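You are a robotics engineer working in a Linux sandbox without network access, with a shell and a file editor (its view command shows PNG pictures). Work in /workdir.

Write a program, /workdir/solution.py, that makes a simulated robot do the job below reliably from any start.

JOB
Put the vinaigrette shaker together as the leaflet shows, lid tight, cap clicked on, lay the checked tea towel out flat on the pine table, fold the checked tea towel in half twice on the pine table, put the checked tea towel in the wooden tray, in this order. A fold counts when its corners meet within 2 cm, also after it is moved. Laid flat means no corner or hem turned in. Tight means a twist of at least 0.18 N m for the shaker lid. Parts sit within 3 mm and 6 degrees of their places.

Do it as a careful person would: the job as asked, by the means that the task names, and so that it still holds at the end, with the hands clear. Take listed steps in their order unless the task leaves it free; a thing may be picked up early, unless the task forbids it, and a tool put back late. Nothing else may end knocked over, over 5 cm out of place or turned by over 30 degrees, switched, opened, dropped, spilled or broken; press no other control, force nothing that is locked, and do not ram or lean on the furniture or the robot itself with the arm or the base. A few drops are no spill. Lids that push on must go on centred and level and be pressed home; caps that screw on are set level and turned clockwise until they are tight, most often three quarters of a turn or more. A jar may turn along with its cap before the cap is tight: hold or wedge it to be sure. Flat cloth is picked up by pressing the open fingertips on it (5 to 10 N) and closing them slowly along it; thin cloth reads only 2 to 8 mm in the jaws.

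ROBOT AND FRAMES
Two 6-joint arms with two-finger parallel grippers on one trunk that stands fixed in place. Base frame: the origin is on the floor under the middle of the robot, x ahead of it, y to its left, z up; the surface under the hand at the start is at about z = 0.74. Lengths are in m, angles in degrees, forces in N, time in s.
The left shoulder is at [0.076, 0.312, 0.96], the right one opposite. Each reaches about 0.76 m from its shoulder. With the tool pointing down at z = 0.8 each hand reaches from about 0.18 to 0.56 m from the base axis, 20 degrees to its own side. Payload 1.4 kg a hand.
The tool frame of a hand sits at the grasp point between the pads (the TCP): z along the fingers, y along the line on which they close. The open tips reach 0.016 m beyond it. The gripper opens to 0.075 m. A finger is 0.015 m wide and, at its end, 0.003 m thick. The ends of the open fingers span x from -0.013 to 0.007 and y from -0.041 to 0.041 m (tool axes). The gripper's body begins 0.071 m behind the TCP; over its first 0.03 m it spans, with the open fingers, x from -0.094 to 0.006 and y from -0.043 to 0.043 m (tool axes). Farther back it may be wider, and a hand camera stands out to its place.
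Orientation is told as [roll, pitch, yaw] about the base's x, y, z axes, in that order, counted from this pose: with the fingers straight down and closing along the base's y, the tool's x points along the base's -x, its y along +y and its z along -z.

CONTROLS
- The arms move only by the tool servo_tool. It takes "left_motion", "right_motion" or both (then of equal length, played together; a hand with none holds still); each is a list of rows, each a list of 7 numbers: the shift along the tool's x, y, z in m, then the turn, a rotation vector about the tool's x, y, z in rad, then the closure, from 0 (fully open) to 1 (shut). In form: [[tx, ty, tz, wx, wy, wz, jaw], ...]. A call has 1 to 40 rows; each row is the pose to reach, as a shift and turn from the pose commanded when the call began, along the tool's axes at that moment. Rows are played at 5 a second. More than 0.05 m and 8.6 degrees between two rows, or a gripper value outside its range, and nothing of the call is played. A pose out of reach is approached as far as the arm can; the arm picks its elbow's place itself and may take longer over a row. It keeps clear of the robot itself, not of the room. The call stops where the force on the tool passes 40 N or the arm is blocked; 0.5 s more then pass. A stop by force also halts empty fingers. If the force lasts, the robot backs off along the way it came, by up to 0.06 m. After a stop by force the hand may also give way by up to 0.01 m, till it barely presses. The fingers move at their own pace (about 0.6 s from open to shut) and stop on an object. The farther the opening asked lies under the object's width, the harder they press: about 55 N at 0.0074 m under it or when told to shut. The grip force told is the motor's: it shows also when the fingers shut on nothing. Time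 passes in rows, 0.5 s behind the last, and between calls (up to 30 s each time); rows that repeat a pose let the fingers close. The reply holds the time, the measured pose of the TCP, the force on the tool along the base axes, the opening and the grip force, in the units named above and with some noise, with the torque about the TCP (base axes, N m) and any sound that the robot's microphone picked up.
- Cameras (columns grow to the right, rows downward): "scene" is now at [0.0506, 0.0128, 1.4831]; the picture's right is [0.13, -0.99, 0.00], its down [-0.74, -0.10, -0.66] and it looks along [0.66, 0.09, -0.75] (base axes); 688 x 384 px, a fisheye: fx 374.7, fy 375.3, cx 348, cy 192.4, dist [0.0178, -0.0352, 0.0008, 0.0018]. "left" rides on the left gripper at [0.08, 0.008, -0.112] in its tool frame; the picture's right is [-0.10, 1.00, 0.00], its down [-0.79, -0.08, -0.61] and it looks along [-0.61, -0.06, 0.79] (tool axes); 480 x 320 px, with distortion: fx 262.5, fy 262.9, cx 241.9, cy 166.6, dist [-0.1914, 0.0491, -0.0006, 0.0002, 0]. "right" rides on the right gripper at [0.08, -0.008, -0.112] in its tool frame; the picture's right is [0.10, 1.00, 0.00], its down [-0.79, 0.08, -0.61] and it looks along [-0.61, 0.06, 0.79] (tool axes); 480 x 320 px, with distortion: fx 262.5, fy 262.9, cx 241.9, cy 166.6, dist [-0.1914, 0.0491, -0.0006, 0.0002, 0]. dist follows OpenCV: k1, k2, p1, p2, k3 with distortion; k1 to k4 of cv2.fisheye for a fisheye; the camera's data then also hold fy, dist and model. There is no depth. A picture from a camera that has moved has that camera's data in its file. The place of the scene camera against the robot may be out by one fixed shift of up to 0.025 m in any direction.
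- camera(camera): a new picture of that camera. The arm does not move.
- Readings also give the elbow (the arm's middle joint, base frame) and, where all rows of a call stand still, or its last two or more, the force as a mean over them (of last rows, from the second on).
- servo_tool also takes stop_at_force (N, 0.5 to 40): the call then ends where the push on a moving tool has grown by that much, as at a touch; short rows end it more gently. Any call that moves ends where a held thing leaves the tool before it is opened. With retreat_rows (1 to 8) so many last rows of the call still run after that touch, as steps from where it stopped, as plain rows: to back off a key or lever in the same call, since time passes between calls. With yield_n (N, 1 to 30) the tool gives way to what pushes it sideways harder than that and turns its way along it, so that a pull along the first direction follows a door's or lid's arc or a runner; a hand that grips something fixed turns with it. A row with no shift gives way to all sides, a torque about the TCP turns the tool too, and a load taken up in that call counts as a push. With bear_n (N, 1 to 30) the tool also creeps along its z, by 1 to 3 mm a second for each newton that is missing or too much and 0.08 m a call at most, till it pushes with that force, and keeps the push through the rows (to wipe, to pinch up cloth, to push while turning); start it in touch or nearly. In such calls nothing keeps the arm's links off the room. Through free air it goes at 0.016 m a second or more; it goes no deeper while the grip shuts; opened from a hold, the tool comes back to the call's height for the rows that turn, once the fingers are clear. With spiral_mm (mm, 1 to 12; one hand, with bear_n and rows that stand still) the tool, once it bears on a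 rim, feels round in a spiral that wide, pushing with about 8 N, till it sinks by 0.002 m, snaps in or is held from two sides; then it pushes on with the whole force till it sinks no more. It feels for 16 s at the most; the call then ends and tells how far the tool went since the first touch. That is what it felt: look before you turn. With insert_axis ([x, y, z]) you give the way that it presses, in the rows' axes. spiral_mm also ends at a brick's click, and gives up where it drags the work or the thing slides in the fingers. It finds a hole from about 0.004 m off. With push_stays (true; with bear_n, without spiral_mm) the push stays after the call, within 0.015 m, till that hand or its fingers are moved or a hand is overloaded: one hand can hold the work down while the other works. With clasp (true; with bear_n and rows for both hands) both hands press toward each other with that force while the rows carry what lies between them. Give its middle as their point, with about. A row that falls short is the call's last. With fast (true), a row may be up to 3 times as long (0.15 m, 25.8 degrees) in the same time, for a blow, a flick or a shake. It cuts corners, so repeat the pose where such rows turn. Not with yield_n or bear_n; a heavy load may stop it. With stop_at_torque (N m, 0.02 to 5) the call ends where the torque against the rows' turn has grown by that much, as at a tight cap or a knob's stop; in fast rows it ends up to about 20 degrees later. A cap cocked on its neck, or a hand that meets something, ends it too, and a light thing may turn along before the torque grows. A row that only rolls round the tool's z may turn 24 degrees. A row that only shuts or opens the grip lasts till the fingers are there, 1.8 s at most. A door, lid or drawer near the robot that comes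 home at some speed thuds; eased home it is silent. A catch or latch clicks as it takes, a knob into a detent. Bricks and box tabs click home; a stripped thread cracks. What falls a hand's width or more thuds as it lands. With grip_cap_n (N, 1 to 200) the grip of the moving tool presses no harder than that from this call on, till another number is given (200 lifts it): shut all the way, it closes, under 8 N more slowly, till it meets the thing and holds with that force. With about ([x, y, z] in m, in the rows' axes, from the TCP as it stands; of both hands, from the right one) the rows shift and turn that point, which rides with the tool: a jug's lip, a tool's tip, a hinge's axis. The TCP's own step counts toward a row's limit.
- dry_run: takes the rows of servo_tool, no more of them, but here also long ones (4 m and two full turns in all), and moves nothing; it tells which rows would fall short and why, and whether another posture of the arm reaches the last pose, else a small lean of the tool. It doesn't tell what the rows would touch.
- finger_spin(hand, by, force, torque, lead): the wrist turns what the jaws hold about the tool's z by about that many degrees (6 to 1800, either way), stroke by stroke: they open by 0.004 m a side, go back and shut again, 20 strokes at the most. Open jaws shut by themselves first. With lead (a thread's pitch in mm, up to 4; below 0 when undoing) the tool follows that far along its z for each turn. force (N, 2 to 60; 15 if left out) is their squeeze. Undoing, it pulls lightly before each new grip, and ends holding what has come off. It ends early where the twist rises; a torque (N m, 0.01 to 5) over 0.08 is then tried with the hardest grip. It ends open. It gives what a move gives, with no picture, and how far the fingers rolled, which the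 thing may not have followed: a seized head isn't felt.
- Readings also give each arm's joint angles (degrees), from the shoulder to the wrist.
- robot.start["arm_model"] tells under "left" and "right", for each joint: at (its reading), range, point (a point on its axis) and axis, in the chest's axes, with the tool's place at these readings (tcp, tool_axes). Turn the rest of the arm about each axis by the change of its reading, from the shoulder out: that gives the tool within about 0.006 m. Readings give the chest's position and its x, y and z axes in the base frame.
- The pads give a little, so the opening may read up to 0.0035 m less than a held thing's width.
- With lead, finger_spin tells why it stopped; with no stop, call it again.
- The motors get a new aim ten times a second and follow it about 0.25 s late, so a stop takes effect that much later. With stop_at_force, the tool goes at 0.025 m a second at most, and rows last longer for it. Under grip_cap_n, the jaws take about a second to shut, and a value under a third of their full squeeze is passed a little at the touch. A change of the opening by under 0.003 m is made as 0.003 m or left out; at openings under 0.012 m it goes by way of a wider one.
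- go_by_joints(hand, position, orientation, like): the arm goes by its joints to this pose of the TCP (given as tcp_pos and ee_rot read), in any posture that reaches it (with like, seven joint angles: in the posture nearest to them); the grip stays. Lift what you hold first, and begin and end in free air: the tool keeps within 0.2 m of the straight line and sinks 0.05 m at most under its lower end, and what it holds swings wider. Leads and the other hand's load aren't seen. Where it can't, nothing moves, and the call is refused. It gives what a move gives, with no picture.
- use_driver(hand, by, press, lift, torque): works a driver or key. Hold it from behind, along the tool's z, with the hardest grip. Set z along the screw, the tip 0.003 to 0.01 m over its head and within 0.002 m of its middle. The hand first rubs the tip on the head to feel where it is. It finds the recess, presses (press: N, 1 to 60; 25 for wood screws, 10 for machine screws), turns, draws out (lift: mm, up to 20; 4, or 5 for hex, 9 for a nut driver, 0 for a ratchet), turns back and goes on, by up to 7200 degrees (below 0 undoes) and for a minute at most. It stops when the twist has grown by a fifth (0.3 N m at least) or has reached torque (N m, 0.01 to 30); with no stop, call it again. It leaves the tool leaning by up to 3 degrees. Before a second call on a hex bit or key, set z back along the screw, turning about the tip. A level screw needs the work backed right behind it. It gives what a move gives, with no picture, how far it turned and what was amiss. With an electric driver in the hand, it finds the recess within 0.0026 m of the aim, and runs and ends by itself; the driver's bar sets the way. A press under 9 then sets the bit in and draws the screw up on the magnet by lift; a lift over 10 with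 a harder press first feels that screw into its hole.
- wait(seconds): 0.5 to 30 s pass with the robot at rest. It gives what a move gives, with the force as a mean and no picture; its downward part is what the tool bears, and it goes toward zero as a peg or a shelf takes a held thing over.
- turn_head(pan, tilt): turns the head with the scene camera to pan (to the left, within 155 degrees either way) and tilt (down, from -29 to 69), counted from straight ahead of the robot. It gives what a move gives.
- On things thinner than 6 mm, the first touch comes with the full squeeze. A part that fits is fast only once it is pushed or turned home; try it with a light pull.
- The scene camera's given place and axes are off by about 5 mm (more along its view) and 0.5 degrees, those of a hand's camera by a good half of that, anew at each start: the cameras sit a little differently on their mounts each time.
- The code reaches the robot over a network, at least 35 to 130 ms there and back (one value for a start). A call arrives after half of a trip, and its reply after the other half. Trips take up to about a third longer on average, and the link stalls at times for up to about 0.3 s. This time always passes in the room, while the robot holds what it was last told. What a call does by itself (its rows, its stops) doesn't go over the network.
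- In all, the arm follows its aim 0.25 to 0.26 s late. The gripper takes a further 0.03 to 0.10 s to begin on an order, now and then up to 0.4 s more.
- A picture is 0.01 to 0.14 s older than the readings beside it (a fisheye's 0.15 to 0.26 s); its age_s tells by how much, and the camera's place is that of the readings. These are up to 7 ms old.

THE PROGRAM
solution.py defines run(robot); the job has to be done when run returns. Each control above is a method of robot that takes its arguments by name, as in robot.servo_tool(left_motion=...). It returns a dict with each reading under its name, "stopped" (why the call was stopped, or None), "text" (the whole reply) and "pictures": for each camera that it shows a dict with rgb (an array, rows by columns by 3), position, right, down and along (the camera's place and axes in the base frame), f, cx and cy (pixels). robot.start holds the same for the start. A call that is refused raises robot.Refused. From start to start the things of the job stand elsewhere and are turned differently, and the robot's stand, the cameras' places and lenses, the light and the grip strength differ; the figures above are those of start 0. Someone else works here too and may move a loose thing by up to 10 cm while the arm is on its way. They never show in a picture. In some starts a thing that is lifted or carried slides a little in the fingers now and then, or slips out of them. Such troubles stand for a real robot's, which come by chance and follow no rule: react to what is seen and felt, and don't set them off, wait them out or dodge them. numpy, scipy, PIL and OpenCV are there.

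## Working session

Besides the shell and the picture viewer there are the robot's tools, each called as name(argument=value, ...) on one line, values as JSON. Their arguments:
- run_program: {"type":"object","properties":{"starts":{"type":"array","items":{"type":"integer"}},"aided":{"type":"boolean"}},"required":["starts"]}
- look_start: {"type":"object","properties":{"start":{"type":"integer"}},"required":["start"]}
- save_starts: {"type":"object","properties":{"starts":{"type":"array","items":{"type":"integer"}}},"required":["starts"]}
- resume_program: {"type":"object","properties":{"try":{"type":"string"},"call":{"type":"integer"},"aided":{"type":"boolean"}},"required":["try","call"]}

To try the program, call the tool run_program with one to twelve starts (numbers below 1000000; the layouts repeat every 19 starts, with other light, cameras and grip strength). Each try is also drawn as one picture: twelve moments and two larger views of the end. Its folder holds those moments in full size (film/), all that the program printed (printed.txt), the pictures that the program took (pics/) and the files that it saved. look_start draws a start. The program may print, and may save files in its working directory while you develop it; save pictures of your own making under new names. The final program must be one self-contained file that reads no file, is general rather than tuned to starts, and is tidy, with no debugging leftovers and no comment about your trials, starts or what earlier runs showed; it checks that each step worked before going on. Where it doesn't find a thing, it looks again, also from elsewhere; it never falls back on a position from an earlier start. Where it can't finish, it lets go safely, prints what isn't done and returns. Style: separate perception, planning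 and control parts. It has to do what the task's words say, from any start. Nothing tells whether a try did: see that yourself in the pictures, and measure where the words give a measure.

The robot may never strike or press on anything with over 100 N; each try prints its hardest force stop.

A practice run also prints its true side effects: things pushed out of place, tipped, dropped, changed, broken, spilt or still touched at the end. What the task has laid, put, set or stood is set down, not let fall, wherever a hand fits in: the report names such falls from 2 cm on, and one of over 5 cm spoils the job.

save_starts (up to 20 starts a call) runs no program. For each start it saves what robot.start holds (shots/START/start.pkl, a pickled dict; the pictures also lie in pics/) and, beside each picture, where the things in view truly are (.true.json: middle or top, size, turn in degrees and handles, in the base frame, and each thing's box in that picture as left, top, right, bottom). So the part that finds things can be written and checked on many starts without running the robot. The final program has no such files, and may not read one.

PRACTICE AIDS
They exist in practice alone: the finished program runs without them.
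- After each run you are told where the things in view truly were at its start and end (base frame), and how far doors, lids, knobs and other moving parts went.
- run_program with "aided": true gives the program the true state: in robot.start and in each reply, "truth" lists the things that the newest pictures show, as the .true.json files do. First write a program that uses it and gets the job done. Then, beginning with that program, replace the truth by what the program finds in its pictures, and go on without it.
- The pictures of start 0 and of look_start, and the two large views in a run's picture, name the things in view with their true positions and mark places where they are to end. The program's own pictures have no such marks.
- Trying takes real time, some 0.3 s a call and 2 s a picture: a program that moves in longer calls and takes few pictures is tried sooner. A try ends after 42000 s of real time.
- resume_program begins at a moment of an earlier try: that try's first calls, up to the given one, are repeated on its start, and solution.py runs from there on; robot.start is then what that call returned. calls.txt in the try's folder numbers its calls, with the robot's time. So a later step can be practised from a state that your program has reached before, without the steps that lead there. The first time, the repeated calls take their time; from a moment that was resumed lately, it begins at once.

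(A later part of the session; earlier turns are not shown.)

View /workdir/view/a.png

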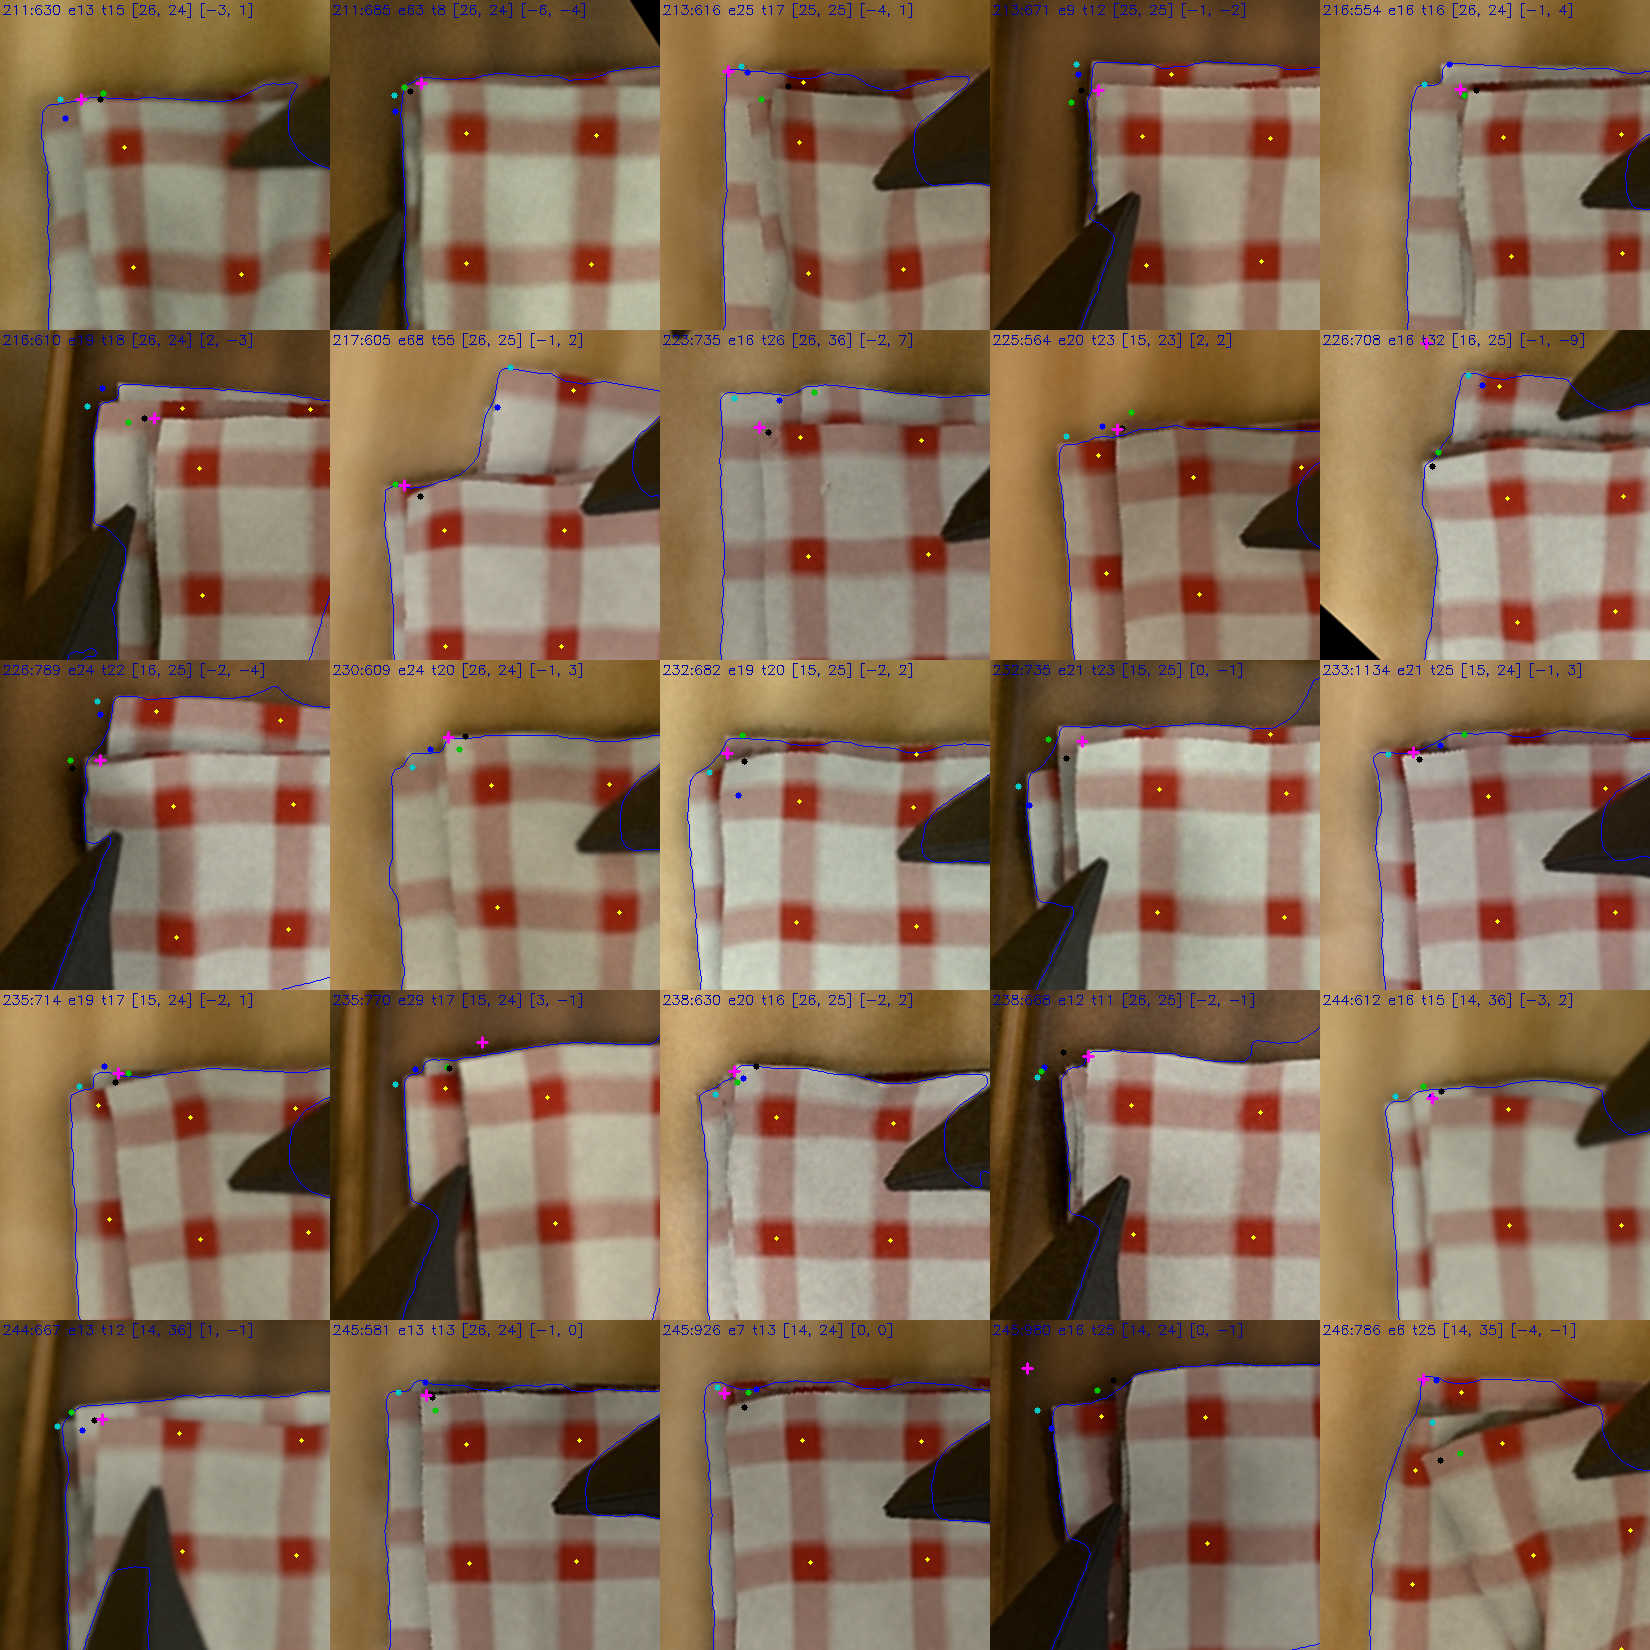

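```bash
cd /workdir/dev; cat w4.py; grep -nE "^\[(49[5-9]|50[0-9]|51[0-2])\]" ../runs/140_start248/trace.txt | cut -c1-200; cat > k5.py <<'E'
from env import *
L=load_log('140_start248'); ims=[]
for v in L['views']:
    if v.fisheye and (469<v.call<513 or 888<v.call<930):
        c=np.array(v.truth['checked tea towel']['own_corners']); print(v.call,mm(c-(0,0,TABLE)))
        im=v.rgb.copy()
        for p in v.project(c): cv2.circle(im,tuple(p.astype(int).tolist()),2,(0,0,255),-1)
        ims.append(im[60:330,190:620])
show(ims,4,1.1)
E
timeout 100 python3 k5.py
```

```text
from env import *
from v9 import mark
ims=[]
for a in sys.argv[3:]:
    r,ns=a.split(':'); r=glob.glob(f'/workdir/runs/{r.replace("_","_start")}')[0].split('/')[-1]; L=load_log(r)
    for n in map(int,ns.split(',')):
        v=[v for v in L['views'] if v.fisheye and v.call<=n][-1]
        im=cv2.resize(mark(v)[0:340,150:580],None,fx=1.4,fy=1.4,interpolation=cv2.INTER_CUBIC)
        cv2.putText(im,f"{r[9:]}:{v.call}",(4,24),0,0.9,(255,255,0),2); ims.append(im)
show(ims,int(sys.argv[1]),float(sys.argv[2]))
238:[497] pinched [('right', 0.0021, 0, 30, 'holds c2 at [ 28. 218.  -4.]')]
239:[498] balance right 0 0.0021
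240:[498] carry 0.036 [(12, 12, 2, 0), (28, 28, 0, 0)]
241:[499] carry 0.036 [(21, 21, 2, 0), (41, 41, 0, 0)]
242:[500] carry 0.036 [(58, 58, -6, 0), (38, 38, -6, 0)]
243:[502] hanging [[201, -258, 40], [226, -219, 31], [564, -280, 28], [552, -295, 29]] []
244:[502] carry 0.036 [(59, 34, -6, 0), (45, 37, -6, 0)]
245:[504] down [[235, -153, 2], [288, -115, 2], [595, -177, 1], [588, -183, 9]] []
246:[504] lay1 near [-53 -38] far [-7 -6] z [9 1 2 2]
247:[506] carry 0.055 [(34, 33, -6, 0), (42, 42, -6, 0)]
248:[512] checked 1093 [[362 362] [250 249]] 3 -4 near [-50 -43] far [-6 -7] z [9 1 2 1]
249:[512] checkpoint SecondFold512
470 [[245, -284, 3], [248, 212, 13], [602, 210, 5], [601, -285, 5]]
502 [[201, -258, 40], [226, -219, 31], [564, -280, 28], [552, -295, 29]]
504 [[235, -153, 2], [288, -115, 2], [595, -177, 1], [588, -183, 9]]
512 [[238, -153, 1], [291, -113, 2], [599, -171, 1], [593, -178, 9]]
889 [[587, 207, 3], [552, -271, 22], [216, -281, 5], [237, 204, 1]]
919 [[566, -240, 21], [540, -286, 34], [199, -251, 32], [214, -234, 21]]
921 [[582, -189, 4], [558, -179, 24], [220, -144, 11], [266, -112, 2]]
929 [[587, -183, 4], [565, -172, 23], [222, -144, 12], [268, -111, 2]]
```

View /workdir/view/a.png

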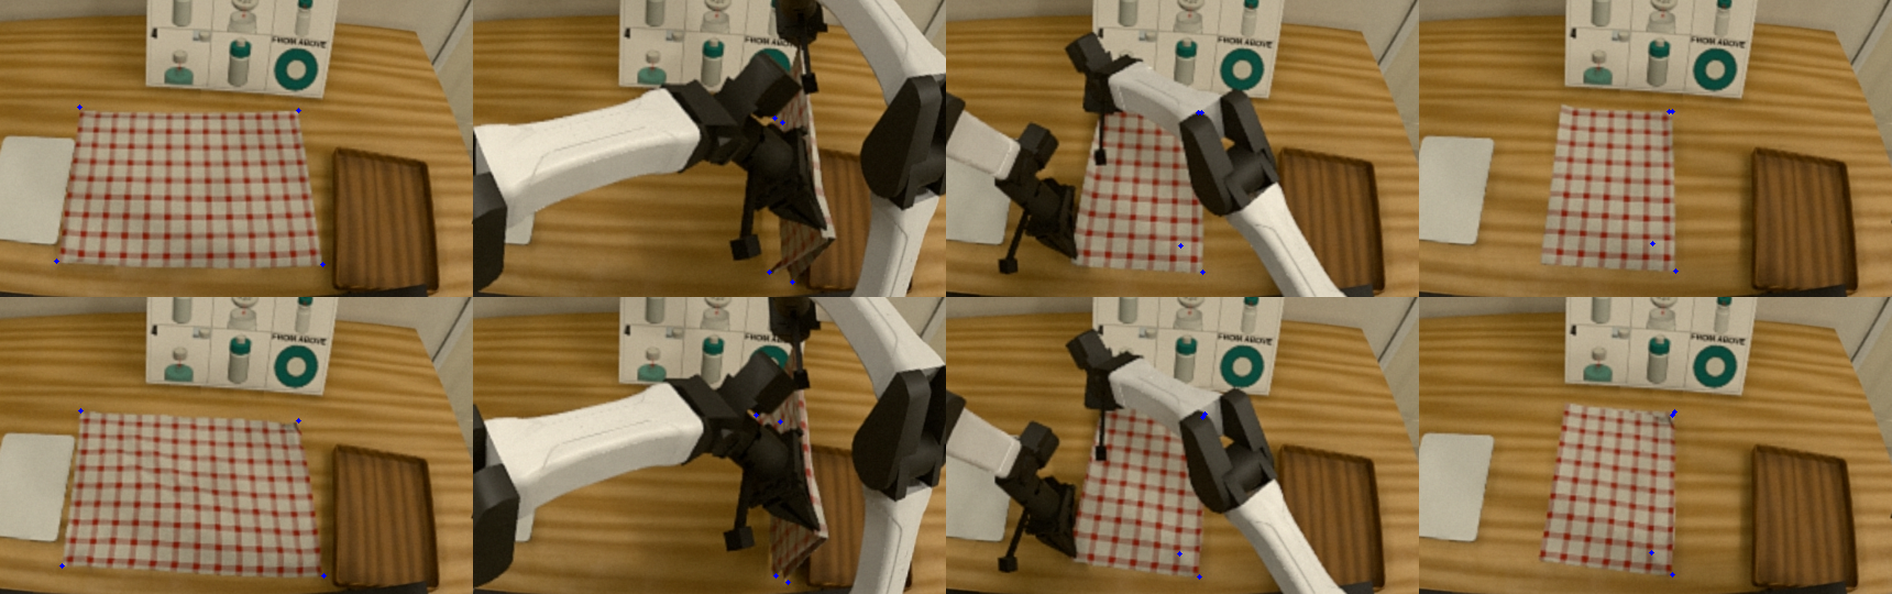

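```bash
cd /workdir/dev; t(){ awk -v a=$2 -v b=$3 '{n=substr($1,2)+0; if(n>=a&&n<=b)print}' ../runs/140_start$1/trace.txt | cut -c1-170; echo; }; t 240 730 743; t 240 789 803; t 240 1160 1172; t 248 968 979; t 245 544 558; t 230 945 958; timeout 60 python3 a9.py 140_240:731-743 140_230:950-958| cut -c1-120; grep -h -A8 "both?" ../runs/140_*/trace.txt | grep -E "pinched|level" | cut -c1-110
```

```text
[730] flap [-26, 5, -4] {0: [-21, -15, 7], 1: [-12, -10, -2]}
[730] both? -3 0.0028 [1, 6, 57, 66]
[734] settle [(1.5)]
[737] pressed [([-2, 1, 3], (9.1))]
[740] level [[-22, -12, -12, 1]]
[743] pinched [('left', 0.0, -94, 9, 'holds c1 at [ -38. -217.    9.]')]
[743] TROUBLE 1612 the left hand has no hold on the towel ['take_end', 'pinch_crease', 'pinch']

[789] flap [-27, 1, -4] {0: [-25, -12, 6], 1: [-12, -7, -3]}
[789] both? 2 0.003 [1, 6, 56, 65]
[793] settle [(0.4)]
[796] pressed [([0, 1, 3], (9.3))]
[799] level [[-25, -10, -11, -8]]
[802] pinched [('left', 0.0018, -96, 10, 'holds c1 at [ -52. -214.    6.]')]
[802] checkpoint held802
[802] carry 0.145 [(13, 13, -96, 0), (75, 74, -96, 0)]
[803] tension 2.4 [44, 232] 216
[803] carry 0.176 [(27, 27, -90, 0), (76, 74, -90, 0)]

[1160] flap [-28, 8, -4] {2: [-21, -18, 10], 3: [-16, -14, 3]}
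[1160] both? -7 0.0024 [7, 9, 61, 68]
[1164] settle [(1.1)]
[1166] pressed [([-1, 2, 4], (7.2))]
[1169] level [[-26, -17, -12, -7]]
[1172] pinched [('left', 0.0, -92, 8, 'holds c3 at [ -32. -212.   14.]')]
[1172] TROUBLE 2591 the left hand has no hold on the towel ['take_end', 'pinch_crease', 'pinch']

[968] flap [-35, 7, -4] {2: [-33, -1, 6], 3: [-16, -16, -9]}
[968] both? -3 0.0025 [4, 23, 53, 68]
[969]    > right hand out of reach, approached as far as the arm can: row 5 (row 5: the arm would meet the robot's body; short by 0.005 m and 0.0 degrees)
[972] settle [(1.5)]
[974] pressed [([0, 1, 3], (8.0))]
[976] level [[-18, -13, -5]]
[979] pinched [('left', 0.0, -97, 9, 'holds c2 at [ -77. -205.   23.]')]
[979] TROUBLE 2074 the left hand has no hold on the towel ['take_end', 'pinch_crease', 'pinch']

[544] flap [-28, -5, -4] {2: [-22, -3, -4], 3: [-19, -11, 5]}
[544] both? 5 0.0025 [1, 2, 55, 64]
[548] settle [(1.2)]
[551] pressed [([-3, 2, 2], (10.1))]
[556] level [[-24, -16, -10, -12, -12, -4]]

[945] settle [(1.3)]
[946] pressed [([4, 1, 9], (3.2))]
[946] landed [4, 1, 9] [-2.6  -2.1   3.24]
[947] mouth [[579, -147, 13], [575, -150, 1], [239, -111, 7], [257, -113, 5]] [([4, 0, 4], {})]
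[948] skim [4, 0, 10] [-1.12 -0.31 -1.09]
[949]    > stopped in row 9 (right hand): the force on the tool changed by as much as was asked; the commanded pose now lies on the row's line, as far along as the tool g
[949] skim [-8, 20, 11] [-1.3  0.3 -0.1]
[950] in [[578, -147, 13], [574, -150, 1], [238, -110, 7], [256, -112, 5]] [([0, -1, 0], {})]
[953] flap [-52, -24, -4] {2: [-47, -23, -15], 3: [-29, -23, -12]}
[955] flap [-46, -19, -4] {2: [-41, -18, -14], 3: [-22, -20, -11]}
[957] flap [-15, 5, -4] {2: [-15, -8, 3], 3: [5, -22, 2]}
[958]    > right hand out of reach, approached as far as the arm can: row 1 (row 1: the arm would meet the robot's body; short by 0.015 m and 1.0 degrees)
[958] TROUBLE 2098 the arm fell short of its way ['take_end', 'take_corners', 'run_to_corners']

140_240:731-743
731 1596.2 [370 65 798] [1 1 -2] 54 [260 -134 767] [0 1 3] 3 
732 1598.2 [294 74 819] [3 -1 -1] 75 [260 -134 767] [0 1 3] 3 
734 1600.3 [292 85 777] [0 0 1] 40 [260 -134 767] [0 1 3] 3 
735 1602.1 [292 86 762] [-2 -1 1] 40 [260 -134 767] [1 0 3] 3 
736 1603.4 [290 87 760] [0 -1 7] 40 [260 -134 767] [0 2 2] 3 
737 1604.8 [290 87 759] [1 -1 10] 40 [260 -134 767] [0 1 2] 3 
738 1606.1 [290 88 759] [-1 -1 10] 40 [260 -134 767] [1 1 3] 3 
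739 1607.5 [290 87 759] [-2 1 9] 40 [260 -134 767] [0 1 3] 3 
740 1608.8 [290 87 759] [-2 0 9] 40 [260 -134 767] [0 1 2] 3 
741 1611.2 [289 88 759] [-2 1 10] 0 [260 -134 767] [-1 1 3] 3 
742 1612.3 [284 90 764] [2 -1 -1] 0 [260 -134 767] [0 0 3] 3 
140_230:950-958
951 2087.8 [364 113 759] [0 0 2] 59 [341 -93 774] [2 -1 -1] 34 
952 2091.3 [364 113 760] [1 0 1] 59 [283 -91 767] [2 -1 -2] 17 
954 2094.0 [364 113 760] [-1 0 1] 59 [260 -84 768] [2 0 -2] 17 
956 2096.4 [364 113 760] [-1 -1 0] 59 [235 -77 770] [1 -1 -2] 17 
958 2097.8 [364 113 760] [-1 1 0] 59 [235 -77 770] [1 0 -2] 13 
[584] level [[-19, -8]]
[587] pinched [('left', 0.003, -96, 9, 'holds c2 at [ -50. -210.    9.]')]
[657] level [[-28, -13, -1]]
[660] pinched [('left', 0.0011, -97, 7, 'holds c0 at [ -44. -213.   27.]')]
[1109] level [[-25, -15, -14, -10, 0]]
[1112] pinched [('left', 0.0019, -95, 8, 'holds c1 at [ -37. -214.   18.]')]
[689] level [[-26, -13, -11, 4]]
[692] pinched [('left', 0.004, -96, 9, 'holds c0 at [ -65. -216.   12.]')]
[1163] level [[-26, -15, -13, -10, -5]]
[619] level [[-18, -15, -11, 6]]
[622] pinched [('left', 0.002, -96, 9, 'holds c2 at [ -41. -217.   -0.]')]
[605] level [[-21, -17, -13, -8]]
[608] pinched [('left', 0.003, -95, 8, 'holds c2 at [ -44. -217.    9.]')]
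[740] level [[-22, -12, -12, 1]]
[743] pinched [('left', 0.0, -94, 9, 'holds c1 at [ -38. -217.    9.]')]
[799] level [[-25, -10, -11, -8]]
[802] pinched [('left', 0.0018, -96, 10, 'holds c1 at [ -52. -214.    6.]')]
[1169] level [[-26, -17, -12, -7]]
[1172] pinched [('left', 0.0, -92, 8, 'holds c3 at [ -32. -212.   14.]')]
[674] level [[-23, -10, -14, -9]]
[677] pinched [('left', 0.0032, -96, 9, 'holds c1 at [ -62. -214.   13.]')]
[589] level [[-21, -14, -11, -3]]
[592] pinched [('left', 0.0018, -96, 8, 'holds c1 at [ -44. -212.   18.]')]
[556] level [[-24, -16, -10, -12, -12, -4]]
[559] pinched [('left', 0.0019, -90, 8, 'holds c2 at [ -37. -219.    6.]')]
[901] level [[-20, -15, -11, -1]]
[904] pinched [('left', 0.0021, -96, 8, 'holds c1 at [ -44. -213.   18.]')]
[759] level [[-21, -14, -10, -14, -9]]
[762] pinched [('left', 0.0031, -96, 8, 'holds c1 at [ -74. -218.   15.]')]
[558] level [[-19, -13, -13, -8]]
[561] pinched [('left', 0.0018, -93, 10, 'holds c1 at [ -21. -205.   -1.]')]
[976] level [[-18, -13, -5]]
[979] pinched [('left', 0.0, -97, 9, 'holds c2 at [ -77. -205.   23.]')]
```

```bash
cd /workdir/dev; timeout 100 python3 q.py 4 0.8 140_start240:730-755 140_start240:1160-1175 140_start248:968-992 140_start245:544-556
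```

```text
15
```

View /workdir/view/a.png

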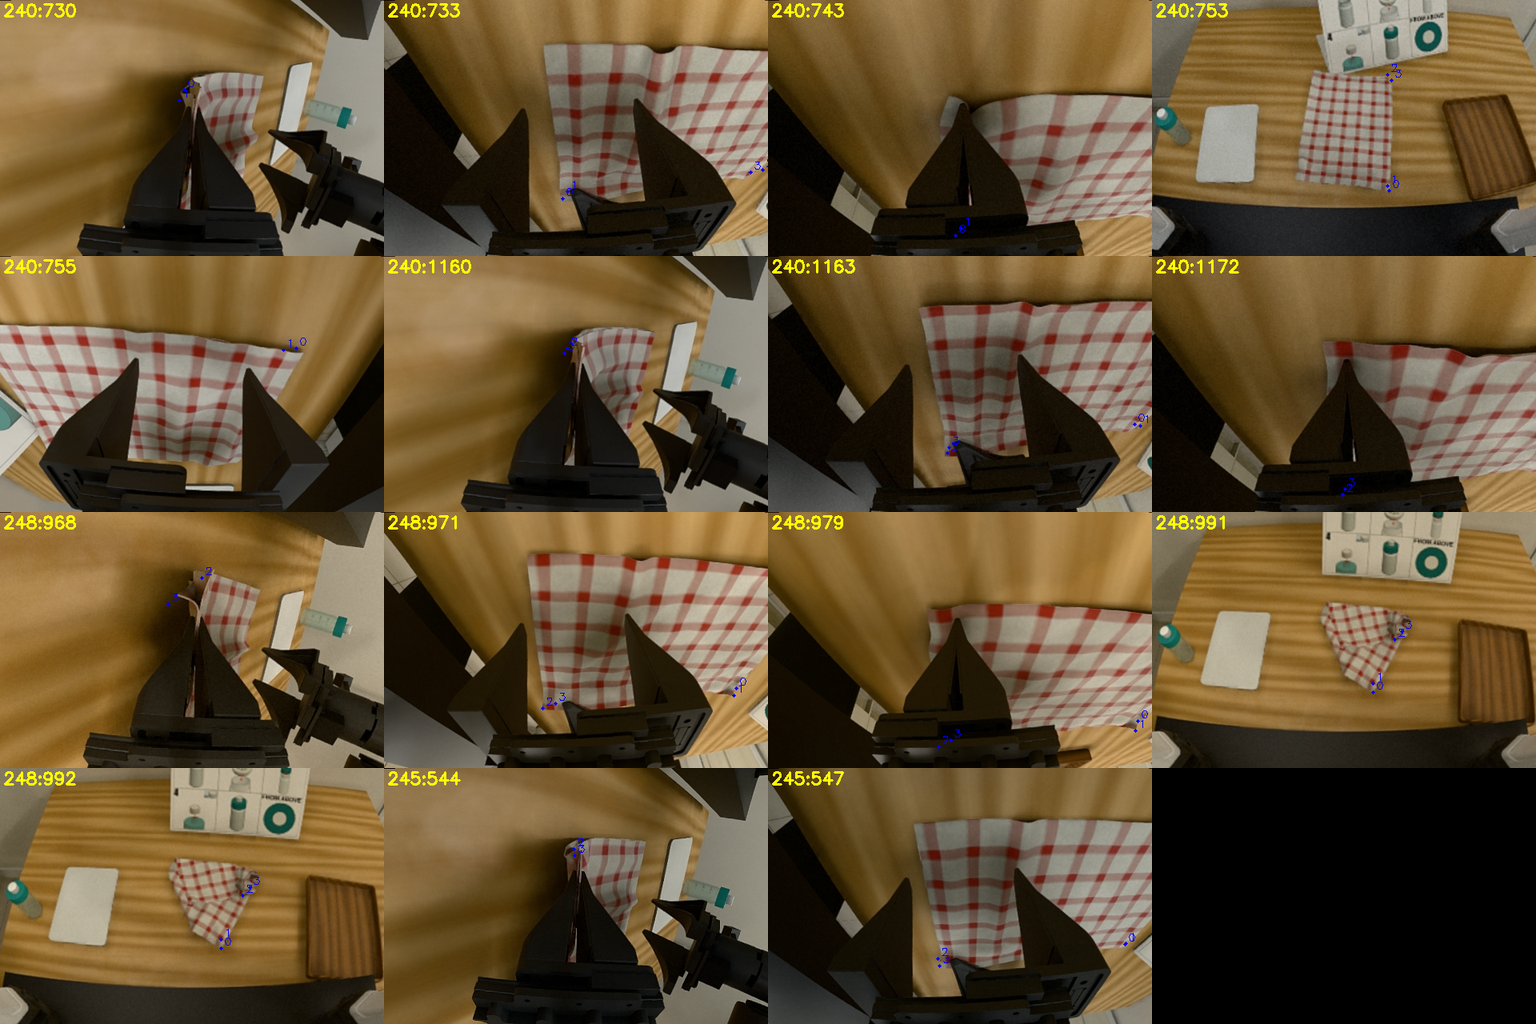

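```bash
cd /workdir/dev; for s in 232 235 238 244 245 246; do echo $s; grep -E "\] (square|under|shut) " ../runs/140_start$s/trace.txt | cut -c1-120; done; grep -h "\] board" ../runs/140_*/trace.txt | cut -c1-40 | tr '\n' ' '; echo; grep -E "\] sl " ../runs/140_start245/trace.txt | tail -3; timeout 60 python3 a9.py 140_246:838-843 140_233:582-586 | cut -c1-120; grep -n "def plan_landing" -A22 src/32_cloth_planning.py; grep -n "def first_corners" -A22 src/32_cloth_planning.py
```

```text
232
[683] square [66, 42] -86 [[-10 -8] [1 -20] [2 -12]] z [1 2 9 19] max 22
[698] square [-38, 2] -10 [[-9 -8] [1 -19] [1 -11]] z [1 2 10 19] max 21
[713] square [-1, -4] 0 [[-10 -6] [1 -18] [1 -10]] z [1 2 10 20] max 21
[720] under [[222, -51, 19], [214, -51, 9], [226, -41, 2], [232, -51, 1]] [([1, -2, -1], {})]
[720] under 15 [[-10 -6] [0 -18] [0 -10]] z [1 2 9 19] max 21 [224, -48, 748]
[723] shut [[222, -52, 19], [214, -51, 10], [226, -41, 2], [232, -51, 1]] [([1, 0, 1], {})]
[723] shut 0.0036 [[-10 -6] [0 -18] [1 -10]] z [1 2 10 19] max 21
235
[715] square [18, 105] -99 [[-8 7] [8 2] [3 5]] z [1 6 3 13] max 17
[731] square [-99, 9] -15 [[-9 7] [7 3] [2 5]] z [1 6 3 13] max 17
[747] square [0, -6] 0 [[-8 6] [8 2] [2 5]] z [1 6 3 13] max 17
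[755] under [[295, 11, 13], [291, 6, 3], [299, 21, 6], [291, 14, 1]] [([2, -2, 0], {})]
[755] under 16 [[-8 6] [8 2] [2 5]] z [1 6 3 13] max 17 [294, 13, 746]
[758] shut [[295, 10, 13], [291, 6, 3], [299, 21, 6], [291, 14, 1]] [([-1, -1, 0], {})]
[758] shut 0.0112 [[-8 6] [8 2] [3 5]] z [1 6 3 13] max 17
238
[631] square [107, 89] -85 [[-9 5] [-2 1] [4 -4]] z [1 9 8 8] max 16
[646] square [2, 17] -3 [[-9 5] [-3 2] [4 -3]] z [1 9 7 8] max 15
[653] under [[190, -85, 1], [194, -75, 8], [192, -82, 7], [188, -89, 7]] [([3, -4, 0], {})]
[653] under 11 [[-9 5] [-3 2] [4 -3]] z [1 8 7 7] max 15 [191, -83, 746]
[656] shut [[190, -87, 1], [194, -78, 8], [192, -85, 7], [188, -92, 7]] [([3, 1, 1], {})]
[656] shut 0.0039 [[-8 5] [-2 2] [5 -3]] z [1 8 7 7] max 15
244
[613] square [126, 60] -74 [[-12 0] [-3 -3] [3 -2]] z [1 3 3 6] max 16
[629] square [13, 1] -4 [[-11 0] [-3 -3] [4 -1]] z [1 3 3 6] max 16
[643] square [9, 1] -2 [[-11 0] [-3 -3] [6 -1]] z [1 3 3 7] max 18
[651] under [[172, -119, 3], [176, -127, 7], [176, -121, 1], [173, -110, 3]] [([3, -3, 0], {})]
[651] under 9 [[-11 0] [-3 -3] [6 -1]] z [1 3 3 7] max 18 [174, -119, 743]
[654] shut [[172, -120, 3], [176, -128, 7], [176, -122, 1], [173, -110, 3]] [([2, 0, 2], {})]
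[654] shut 0.0042 [[-12 0] [-3 -3] [6 -1]] z [1 3 3 7] max 19
245
[582] square [121, 68] -73 [[-9 4] [3 9] [2 5]] z [1 4 13 16] max 16
[597] square [11, 12] -5 [[-8 3] [2 9] [3 4]] z [1 4 13 15] max 16
[611] square [11, 12] -5 [[-8 3] [2 9] [3 4]] z [1 4 13 15] max 16
[626] square [10, 11] -5 [[-8 3] [3 8] [4 4]] z [1 4 12 14] max 16
[641] square [13, 12] -5 [[-8 3] [3 8] [4 4]] z [1 4 12 14] max 16
[655] square [11, 11] -5 [[-8 3] [3 8] [4 4]] z [1 4 12 14] max 16
[927] square [110, 43] -72 [[-13 -1] [-3 1] [-4 6]] z [1 4 6 19] max 19
[942] square [9, 13] -6 [[-13 0] [-4 1] [0 6]] z [1 4 6 19] max 21
[957] square [9, 11] -5 [[-13 -1] [-4 1] [0 6]] z [1 4 6 19] max 21
[964] under [[167, -30, 19], [161, -28, 6], [156, -20, 4], [161, -32, 1]] [([1, -1, -1], {})]
[964] under 11 [[-13 -1] [-4 1] [0 6]] z [1 4 6 19] max 21 [161, -28, 747]
[967] shut [[167, -31, 18], [161, -29, 6], [156, -21, 4], [161, -33, 1]] [([-2, 0, -2], {})]
[967] shut 0.0088 [[-13 -1] [-4 1] [0 6]] z [1 4 6 18] max 20
246
[787] square [126, 59] -66 [[-1 14] [6 23] [0 25]] z [2 1 14 15] max 28
[802] square [30, 8] -4 [[0 14] [6 24] [-1 26]] z [2 1 15 17] max 30
[816] square [27, 7] -3 [[-2 14] [5 23] [-1 26]] z [2 1 15 17] max 30
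[830] square [26, 7] -3 [[-1 14] [6 24] [-1 27]] z [2 1 15 17] max 31
[837] under [[200, -155, 15], [200, -148, 17], [175, -157, 2], [188, -152, 1]] [([-1, -1, 0], {})]
[837] under 12 [[-1 14] [6 24] [-1 27]] z [2 1 15 17] max 31 [191, -153, 749]
[840] shut [[201, -160, 13], [199, -162, 14], [176, -163, 2], [187, -155, 1]] [([-1, 2, 3], {})]
[840] shut 0.0036 [[-4 13] [5 25] [6 22]] z [2 1 13 14] max 27
[280] board [-2, -60] 0 [296] board [-2, -12] -9 [614] board [-2, -4] -3 [971] board [-2, -4] -3 [399] board [1, -33] 0 [415] board [1, -17] 0 [432] board [1, -13] 0 [449] board [1, -13] 0 [740] board [-3, -13] 0 [333] board [1, -28] -1 [349] board [1, -12] -1 [365] board [1, -12] -1 [381] board [1, -8] -1 [244] board [2, -32] -1 [261] board [2, -8] 2 [775] board [2, -8] 2 [279] board [-1, -51] -1 [295] board [-1, -15] -4 [311] board [-1, -15] -4 [327] board [-1, -15] -4 [645] board [-1, -15] -4 [315] board [-2, -13] 0 [331] board [-2, -13] 0 [347] board [-2, -9] 0 [669] board [-2, 5] 0 [398] board [1, -58] -2 [414] board [5, -14] -8 [430] board [1, -6] -5 [825] board [1, -6] -5 [302] board [0, -53] -1 [318] board [0, -13] -4 [335] board [0, -9] -4 [700] board [0, -9] -4 [295] board [-1, -54] -1 [311] board [3, -18] -1 [327] board [3, -14] -1 [343] board [3, -14] -1 [668] board [3, 41] -1 [684] board [3, 17] -1 [321] board [1, -59] 0 [337] board [5, -11] -9 [353] board [1, -3] -6 [675] board [1, -3] -6 [981] board [1, 55] -6 [997] board [1, 19] 0 [254] board [1, -57] 0 [269] board [17, -5] -9 [285] board [13, -1] -6 [301] board [9, 3] -6 [849] board [9, 3] -6 [288] board [-1, -42] -1 [304] board [3, -10] -7 [606] board [3, -10] -7 [992] board [3, -10] -7 
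[987] sl [[-7 3] [-10 -16] [-13 -21]] z [6 12 10 22] max 29
[989] sl [[-7 3] [-10 -17] [-12 -22]] z [6 12 10 22] max 29
[991] sl [[-7 3] [-9 -17] [-11 -22]] z [6 12 10 22] max 29
140_246:838-843
838 1942.4 [197 489 997] [1 1 1] 75 [344 -266 766] [2 0 -2] 40 
839 1944.4 [197 489 997] [1 0 1] 75 [347 -270 764] [-4 2 3] 4 
841 1953.9 [197 489 997] [0 1 0] 75 [358 -632 790] [-3 3 0] 3 
842 1955.3 [197 489 997] [0 0 0] 75 [360 -643 788] [-3 4 1] 3 
843 1957.7 [197 489 997] [0 0 0] 75 [362 -647 787] [-3 4 1] 22 
140_233:582-586
583 1335.9 [555 187 761] [2 -3 4] 2 [540 -267 764] [-1 1 2] 2 
585 1337.4 [555 184 760] [0 -1 5] 2 [541 -263 763] [1 0 5] 2 
586 1338.8 [555 183 760] [3 -2 10] 2 [541 -263 763] [1 1 6] 2 
216:def plan_landing(arms, arm, station, onward, room):
217-    """The station, leant so that both fingertips stand level on the table and can go on by a shift."""
218-    pose = plan_pinch(arms, arm, station.point + onward, [(abs(turn) / 8, station.yaw + turn) for turn in (0, 15, -15, 30, -30)], room, 0.05)
219-    if pose is None:
220-        return station
221-    return Station(station.point, station.yaw + wrap(yaw_of(pose) - station.yaw), lean_of(pose))
222-
223-
224-def plan_setting_down(layout, stations):
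225-    """The ways on which hands at {arm: Station} draw a towel to the middle of the bare pine."""
226-    middle, points = np.mean(lane(layout)), [station.point for station in stations.values()]
227-    half = min(norm(points[0] - points[-1]) / 2, 0.2)
228-    asides = (half, half) if len(points) > 1 else (-0.08, 0.1)
229-    return {arm: [replace(station, point=at_height(station.point, max(station.point[2], TABLE + 0.12)))]
230-            + [Station(vec(x, middle + arm.side * aside, TABLE + height), np.clip(station.yaw, -70, 70), UPRIGHT)
231-               for x, aside, height in zip((0.34, 0.46), asides, (0.3, 0.08))] for arm, station in stations.items()}
232-
233-
234-@dataclass
235-class Ridge:
236-    """Where a hand gathers a sheet along its edge: at a spot counted from the middle, and `inset` in from there at the
237-    bearing `inward` from the sheet's axis. The fingers point `pitch` degrees, give or take `leeway`, into the cloth."""
238-    spot: np.ndarray
174:def first_corners(cloth):
175-    """Where to take a heap, in the order of how likely each place is one of the towel's own corners."""
176-    if not len(cloth.contour):
177-        return []
178-    corners = sorted(cloth.corners, key=lambda corner: (not corner.sound, corner.angle > 105, abs(corner.angle - 90) if corner.sound else -corner.tip[0]))
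179-    tips = [replace(tip, inward=heading(way + 180)) for way in (0, -90, 90, 180) if (tip := cloth.tip_toward(heading(way)))]
180-    lies_ahead = np.ptp(cloth.contour[:, 0]) > np.ptp(cloth.contour[:, 1])
181-    return [corner for corner in corners if corner.sound] + tips[:int(lies_ahead)] + corners + tips
182-
183-
184-def upper_half(cloth, left, right):
185-    """Which half lies on top when the towel trails toward the robot, doubled between corners at these two points.
186-
187-    It is the one whose stripes show in the middle: 1 if its corner lies to the left, -1 to the right, 0 if unsure.
188-    """
189-    way = bearing(left - right)
190-    checks = (cloth.checks - (left + right)[:2] / 2) @ np.array([heading(way)[:2], heading(way + 90)[:2]]).T
191-    checks = checks[(abs(checks[:, 0]) < 0.13) & (checks[:, 1] < 0.08)]
192-    pairs = cKDTree(checks).query_pairs(1.3 * CHECK, output_type="ndarray")
193-    slants = np.angle((checks[pairs[:, 1]] - checks[pairs[:, 0]]) @ (1, 1j), deg=True) % 180
194-    families = [slants[abs(slants - middle) < 30] for middle in (45, 135)]
195-    if min(map(len, families)) < 4:
196-        return 0
```

```bash
cd /workdir/dev; cp -r src src_bak_140; cat ed.py; sed -n 252,268p src/60_towel.py; cat > e9.py <<'E'
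from ed import *
cut('26_cloth.py','    def step(self, near, yaw):','    def tuck(self','''    def step(self, near, yaw, within=0.06):
        """The outermost corners of layers whose hems run from about a point at the bearing `yaw` and to the left of that."""
        tips = [self.tip_toward(heading(yaw + way), near, within) for way in (-114, -156)]
        if None in tips:
            raise Trouble("the towel is not where it was")
        return np.array([tip.tip for tip in tips])

    def own_corner(self, outermost, yaw, phase):
        """The corner of the top one of such layers, from its checks."""
        weaves = [Weave(self.checks, seed, weave_yaw(self.checks, yaw), 0.009) for seed in self.checks]
        weave = best((-len(weave.points), weave) for weave in weaves if len(weave.points) > 1)
        if weave is None:
            raise Trouble("the towel's checks do not show")
        spot = np.min([weave.spot(tip) for tip in outermost], axis=0) + 0.012
        return vec(weave.place(spot + wrap(phase - spot, CHECK)), TABLE)

''')
cut('60_towel.py','    def judge(self','    def checked(self','''    def judge(self, fault, complaint):
        """A fault of over 1 has the towel laid out anew; as time runs short, it takes a greater one."""
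        if fault > (1 if self.rig.has_time(900) else 1.25 if self.rig.has_time(300) else 3):
            raise Untidy(complaint)
        if fault > 1:
            print(f"It may be that {complaint}.")

''')
sub('60_towel.py','''    def checked(self, yaw, size, complaint, leeway=1.2):''','''    def checked(self, yaw, size, complaint):''')
sub('60_towel.py','''        sheet = self.measure(yaw)
        trace("checked"''','''        sheet, leeway = self.measure(yaw), 3 if size == QUARTERED else 1.2
        trace("checked"''')
sub('62_folds.py','"the second fold is askew", 2.2)','"the second fold is askew")')
sub('64_stow.py','on the way into the tray", 3)','on the way into the tray")')
sub('60_towel.py','''        step = cloth.step(corner, sheet.yaw)
        corners = np.array([*step, cloth.own_corner(step.mean(0), sheet.yaw, self.phase), *hidden])''','''        step = cloth.step(corner, sheet.yaw, 0.04)
        corners = np.array([*step, cloth.own_corner(step, sheet.yaw, self.phase), *hidden])
        gaps = norm(corners[:, None] - corners[:3]) - 0.004 * (np.arange(len(corners)) > 2)[:, None]''')
sub('60_towel.py','mm(norm(corners[:, None] - corners).max())), level=0)','mm(gaps.max())), level=0)')
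sub('60_towel.py','self.judge(norm(corners[:, None] - corners).max() / 0.021, complaint)','self.judge(gaps.max() / 0.0185, complaint)')
sub('60_towel.py','''class ClothHandler:''','''def reachable(arm, pose):
    """The pose, leant about the fingertips into the arm's reach; failing that, the one that the arm has."""
    return leant_into_reach(arm, pose, 2, pose.to_base(TIPS)) or arm.target


class ClothHandler:''')
sub('60_towel.py','''        self.rig.straight({arm: leant_into_reach(arm, goal, 2, goal.to_base(TIPS)) or arm.target for arm, shift in shifts.items()
                           for goal in [arm.target.shifted(vec(side * max(side * shift[0], 0), aside, 0))]},
                          pace=0.006, push={arm: arm.load for arm in poses}, free=False)''','''        goals = {arm: reachable(arm, arm.target.shifted(vec(side * max(side * shift[0], 0), aside, 0))) for arm, shift in shifts.items()}
        self.rig.straight(goals, pace=0.006, push={arm: arm.load for arm in poses}, free=False)''')
sub('60_towel.py','self.smooth_out({arm: arm.target.shifted(parting[arm]) for arm in arms}','self.smooth_out({arm: reachable(arm, arm.target.shifted(parting[arm])) for arm in arms}')
sub('64_stow.py','{right: right.target.backed(0.035)}','{right: reachable(right, right.target.backed(0.035))}')
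sub('60_towel.py','fingertips(arm)[2] > TABLE + 0.025 for arm in self.grips','fingertips(arm)[2] > TABLE + 0.04 for arm in self.grips')
cut('60_towel.py','    def manners(self, side):','    def lay_again(','')
sub('60_towel.py','for manner in self.manners(side):','for manner in self.MANNERS[side]:')
sub('60_towel.py','if self.content(tuck, side):','if tuck < (0.005 if side == self.BACK else 0.015):')
cut('60_towel.py','class Manner:','class Spreader(','''class Manner:
    """How hanging cloth is brought down on the table.

    As its hem touches, the hands are `lower` and `ahead` of a plain laying, turned out by `flare` and tipped back by
    `lean`. They keep it taut with `pull` and move at `pace`.
    """
    lower: float = 0
    ahead: float = 0
    flare: float = 0
    lean: float = 0
    pull: float = 3
    pace: float = 0.045


''')
sub('60_towel.py','abs(first - start) + manner.run','abs(first - start) + manner.ahead')
sub('60_towel.py','manner.run * share','manner.ahead * share')
sub('60_towel.py','''    DROP, GATHERED = USUAL_TOWEL[0] - 0.032, 0.046
''','''    DROP, GATHERED = USUAL_TOWEL[0] - 0.032, 0.046
    MANNERS = {AWAY: (Manner(flare=30), Manner(lower=0.025, ahead=0.05), Manner(flare=30, lean=25, pace=0.028)),
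               BACK: (Manner(lower=0.02, ahead=0.05, lean=-25, pull=5), Manner(ahead=0.05, lean=25),
                      Manner(lower=0.025, flare=30, lean=-25, pull=5), Manner(ahead=0.05, flare=-35, lean=-25, pace=0.012))}
''')
sub('60_towel.py','if passes < 3 and (side :=','if passes < (6 if sheet else 3) and (side :=')
# second fold
sub('62_folds.py','TILT, SETTLING = 0.013, vec(0.008, 0)','TILT, RISE, DRAG, SETTLING = 0.013, 0.018, 0.007, vec(0.002, 0.001)')
sub('62_folds.py','folding_over(rise, self.SETTLING[0])','folding_over(rise, self.SETTLING[0] - self.DRAG)')
sub('62_folds.py','''        for _ in range(2):
            self.sweep(corner, yaw, way, 0.012)''','''        for leeway in (0.004, 0.008, math.inf):
            self.sweep(corner, yaw, way, 0.012)''')
sub('62_folds.py','if abs(miss[0]) < 0.005:','if abs(miss[0]) < leeway:')
sub('62_folds.py','''        rise, self.tilt = 0.01, self.TILT
        for _ in range(3):''','''        rise, self.tilt = self.RISE, self.TILT
        for leeway in (0.011, 0.013, 0.016, math.inf):''')
sub('62_folds.py','lower.mean(0) - lower).max() < 0.015:','lower.mean(0) - lower).max() < leeway:')
sub('62_folds.py','corner, yaw = self.lay_lower_half()','corner, yaw = self.lay_lower_half(rise)')
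sub('62_folds.py','def lay_lower_half(self):','def lay_lower_half(self, rise):')
sub('62_folds.py','''            self.sweep(place, 0, [(-0.035, 0.347, 90), (0.01, 0.323, 90), (0.12, 0.275, 90), (0.245, 0.18, 90), (0.2, 0.176, 90)], 0.016)''','''            self.sweep(place, 0, laying_half(rise), 0.016)''')
sub('32_cloth_planning.py','def folding_over(rise, end):','''def laying_half(rise):
    """The (distance, height, slope) stations of an edge while half of the cloth that hangs from it is laid down."""
    return [(-0.035, 0.347, 90), (0.01, 0.323, 90), (0.12, 0.275, 90), (0.245, 0.175 + rise / 2, 90), (0.2, 0.171 + rise / 2, 90)]


def folding_over(rise, end):''')
cut('62_folds.py','    def pinch_crease(self','    def sweep(self','''    def pinch_crease(self, corner, yaw, deeper=0.0):
        """Takes the near end of the first crease with the left hand; after a miss, farther in. Returns by how much."""
        left = self.rig.left
        inside = heading(yaw) * (self.PINCHED - self.PINCH_GAP / 2 + deeper) - heading(yaw + 90) * self.PINCH_INSET
        pose = plan_ridge(left, corner + inside, yaw - 90, self.room, self.PINCH_GAP, 10, 22)
        if pose is None:
            raise Trouble("the towel's edge is out of reach")
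        self.rig.straight({left: overhead(left, pose, pose.p[2] + 0.065)}, hold=3, gap=WIDEST)
        seen = self.glance(left, corner).corner_toward(heading(yaw + 135), corner, 0.06)
        if seen is None:
            raise Trouble("the towel is not where it was")
        sags = self.press_on({left: pose.shifted(seen.tip - corner)}, self.PINCH_GAP, 10)
        self.level([left], self.PINCH_GAP)
        try:
            self.pinch({left: yaw}, sags)
        except Dropped:
            if deeper > 0.01 or self.rig.right.opening < self.EMPTY:
                raise
            del self.grips[left]
            self.rig.straight({left: left.target.raised(0.025)}, pace=0.012, hold=0)
            return self.pinch_crease(seen.tip, yaw, deeper + 0.006)
        return deeper

''')
sub('62_folds.py','''                self.pinch_crease(at_height(fingertips(left), TABLE) + axes @ vec(0.015 - self.RUCK, 0.016, 0), sheet.yaw)
''','''                corner = at_height(fingertips(left), TABLE) + axes @ vec(0.015 - self.RUCK, 0.016, 0)
                self.spots[left][0] += self.pinch_crease(corner, sheet.yaw)
''')
sub('62_folds.py','''            if (rest := self.flap(yaw)[0] - self.FLAP) < 0.005:''','''            if (rest := min(self.flap(yaw)[0] - self.FLAP, right.target.p[0] - self.NEAREST)) < 0.005:''')
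sub('62_folds.py','RUCK, BITE, FLAP = 0.115, 0.01, 0.02','RUCK, BITE, FLAP, NEAREST = 0.115, 0.01, 0.02, 0.242')
# slides
sub('64_stow.py','''        """Presses on a flat thing and slides it from one Slab to another."""
''','''        """Presses on a flat thing and slides it from one Slab to another. The hand aims beyond that, as it trails under the friction."""
        goal = replace(goal, centre=goal.centre + 0.009 * unit(goal.centre - start.centre))
''')
sub('70_run.py','0.04 if attempt else 0.012','0.04 if attempt else 0.015')
E
python3 e9.py; cat > k6.py <<'E'
from env import *
D=unplain(pickle.load(open('/tmp/folds.pkl','rb')))
def tc(d): return np.array(d['view'].truth['checked tea towel']['own_corners'])[d['layers']]
for i,d in enumerate(D):
    if d['kind']=='corners':
        v=d['view']; c=tc(d); corner,yaw,phase,hidden=d['kept']['corners']
        cl=Cloth(v,d['layout'],patch(corner)); A=rotation(UP*yaw)[:2,:2]
        step=cl.step(corner,yaw,0.04); corners=np.array([*step,cl.own_corner(step,yaw,phase),*hidden])
        gaps = norm(corners[:, None] - corners[:3]) - 0.004 * (np.arange(len(corners)) > 2)[:, None]
        print(d['run'][-3:],d['n'],'old',d['text'].split()[-1],'new',mm(gaps.max()),'true',mm(norm((c[:,None]-c)[...,:2]).max()),mm(norm(c[:,None]-c).max()),'top err',mm((corners[2]-c[3])[:2]@A))
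E
timeout 100 python3 k6.py; for s in 230 232 233 235 237 238 240 242 244 245 246 248; do n=$(grep -m1 'both?' ../runs/140_start$s/trace.txt | tr -d '[]' | cut -d' ' -f1); timeout 20 python3 a9.py 140_$s:$((n+1))-$((n+1)) | tail -1 | cut -c40-100; done
```

```text
def sub(f,a,b,n=1):
    f='/workdir/dev/src/'+f if '/' not in f else f
    s=open(f).read(); assert s.count(a)==n,(f,a,s.count(a)); open(f,'w').write(s.replace(a,b))
def cut(f,a,b,new):
    """replace from start of a up to (not including) b; b=None: to the end"""
    f='/workdir/dev/src/'+f if '/' not in f else f
    s=open(f).read(); assert s.count(a)==1,(f,a,s.count(a)); i=s.index(a); j=len(s) if b is None else s.index(b,i+len(a)); open(f,'w').write(s[:i]+new+s[j:])
class Manner:
    """How hanging cloth is brought down on the table."""
    lower: float = 0
    flare: float = 0
    lean: float = 0
    pull: float = 3
    pace: float = 0.016
    run: float = 0


class Spreader(ClothHandler):
    """Opens the towel out and lays it flat, with a long hem toward the robot.

    `side` tells in which direction the hands go as they lay cloth down, or which long hem is meant.
    """

    AWAY, BACK = 1, -1
211 630 old 13 new 12 true 15 15 top err [-7, 1]
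211 685 old 63 new 6 true 8 9 top err [4, -2]
213 616 old 25 new 27 true 17 17 top err [-9, 4]
213 671 old 9 new 9 true 12 13 top err [6, 0]
216 554 old 16 new 15 true 16 19 top err [-4, 0]
216 610 old 19 new 18 true 18 19 top err [4, 1]
217 605 old 68 new 64 true 55 55 top err [-3, -47]
223 735 old 16 new 16 true 26 26 top err [-3, -2]
225 564 old 20 new 19 true 23 25 top err [0, 1]
226 708 old 16 new 39 true 32 33 top err [40, -2]
226 789 old 24 new 27 true 22 25 top err [7, 3]
230 609 old 24 new 21 true 20 20 top err [-5, 0]
232 682 old 19 new 19 true 20 22 top err [-6, -2]
232 735 old 21 new 21 true 23 26 top err [5, -4]
233 1134 old 21 new 17 true 25 25 top err [-2, -2]
235 714 old 19 new 22 true 17 17 top err [6, -6]
235 770 old 29 new 28 true 17 19 top err [12, -8]
238 630 old 20 new 16 true 16 16 top err [-7, 1]
238 668 old 12 new 12 true 11 11 top err [8, 1]
244 612 old 16 new 16 true 15 16 top err [-3, 3]
244 667 old 13 new 13 true 12 13 top err [3, 0]
245 581 old 13 new 13 true 13 16 top err [-2, -1]
245 926 old 7 new 6 true 13 19 top err [-7, -4]
245 980 old 16 new 39 true 25 29 top err [9, 37]
246 786 old 6 new 24 true 25 28 top err [2, -3]
248 601 old 25 new 42 true 73 73 top err [9, 17]
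49 -90 764] [0 0 1] 2 
8 -142 759] [0 1 1] 3 
51 -130 761] [0 0 0] 3 
3 -133 763] [0 0 2] 3 
59 -108 759] [0 -1 2] 3 
4 -167 758] [0 1 1] 3 
0 -134 767] [0 1 3] 3 
32 -187 772] [3 0 3] 2 
54 -203 769] [0 1 1] 2 
8 -135 770] [0 1 1] 2 
4 -205 776] [0 2 2] 3 
30 -123 768] [0 0 2] 2 
```

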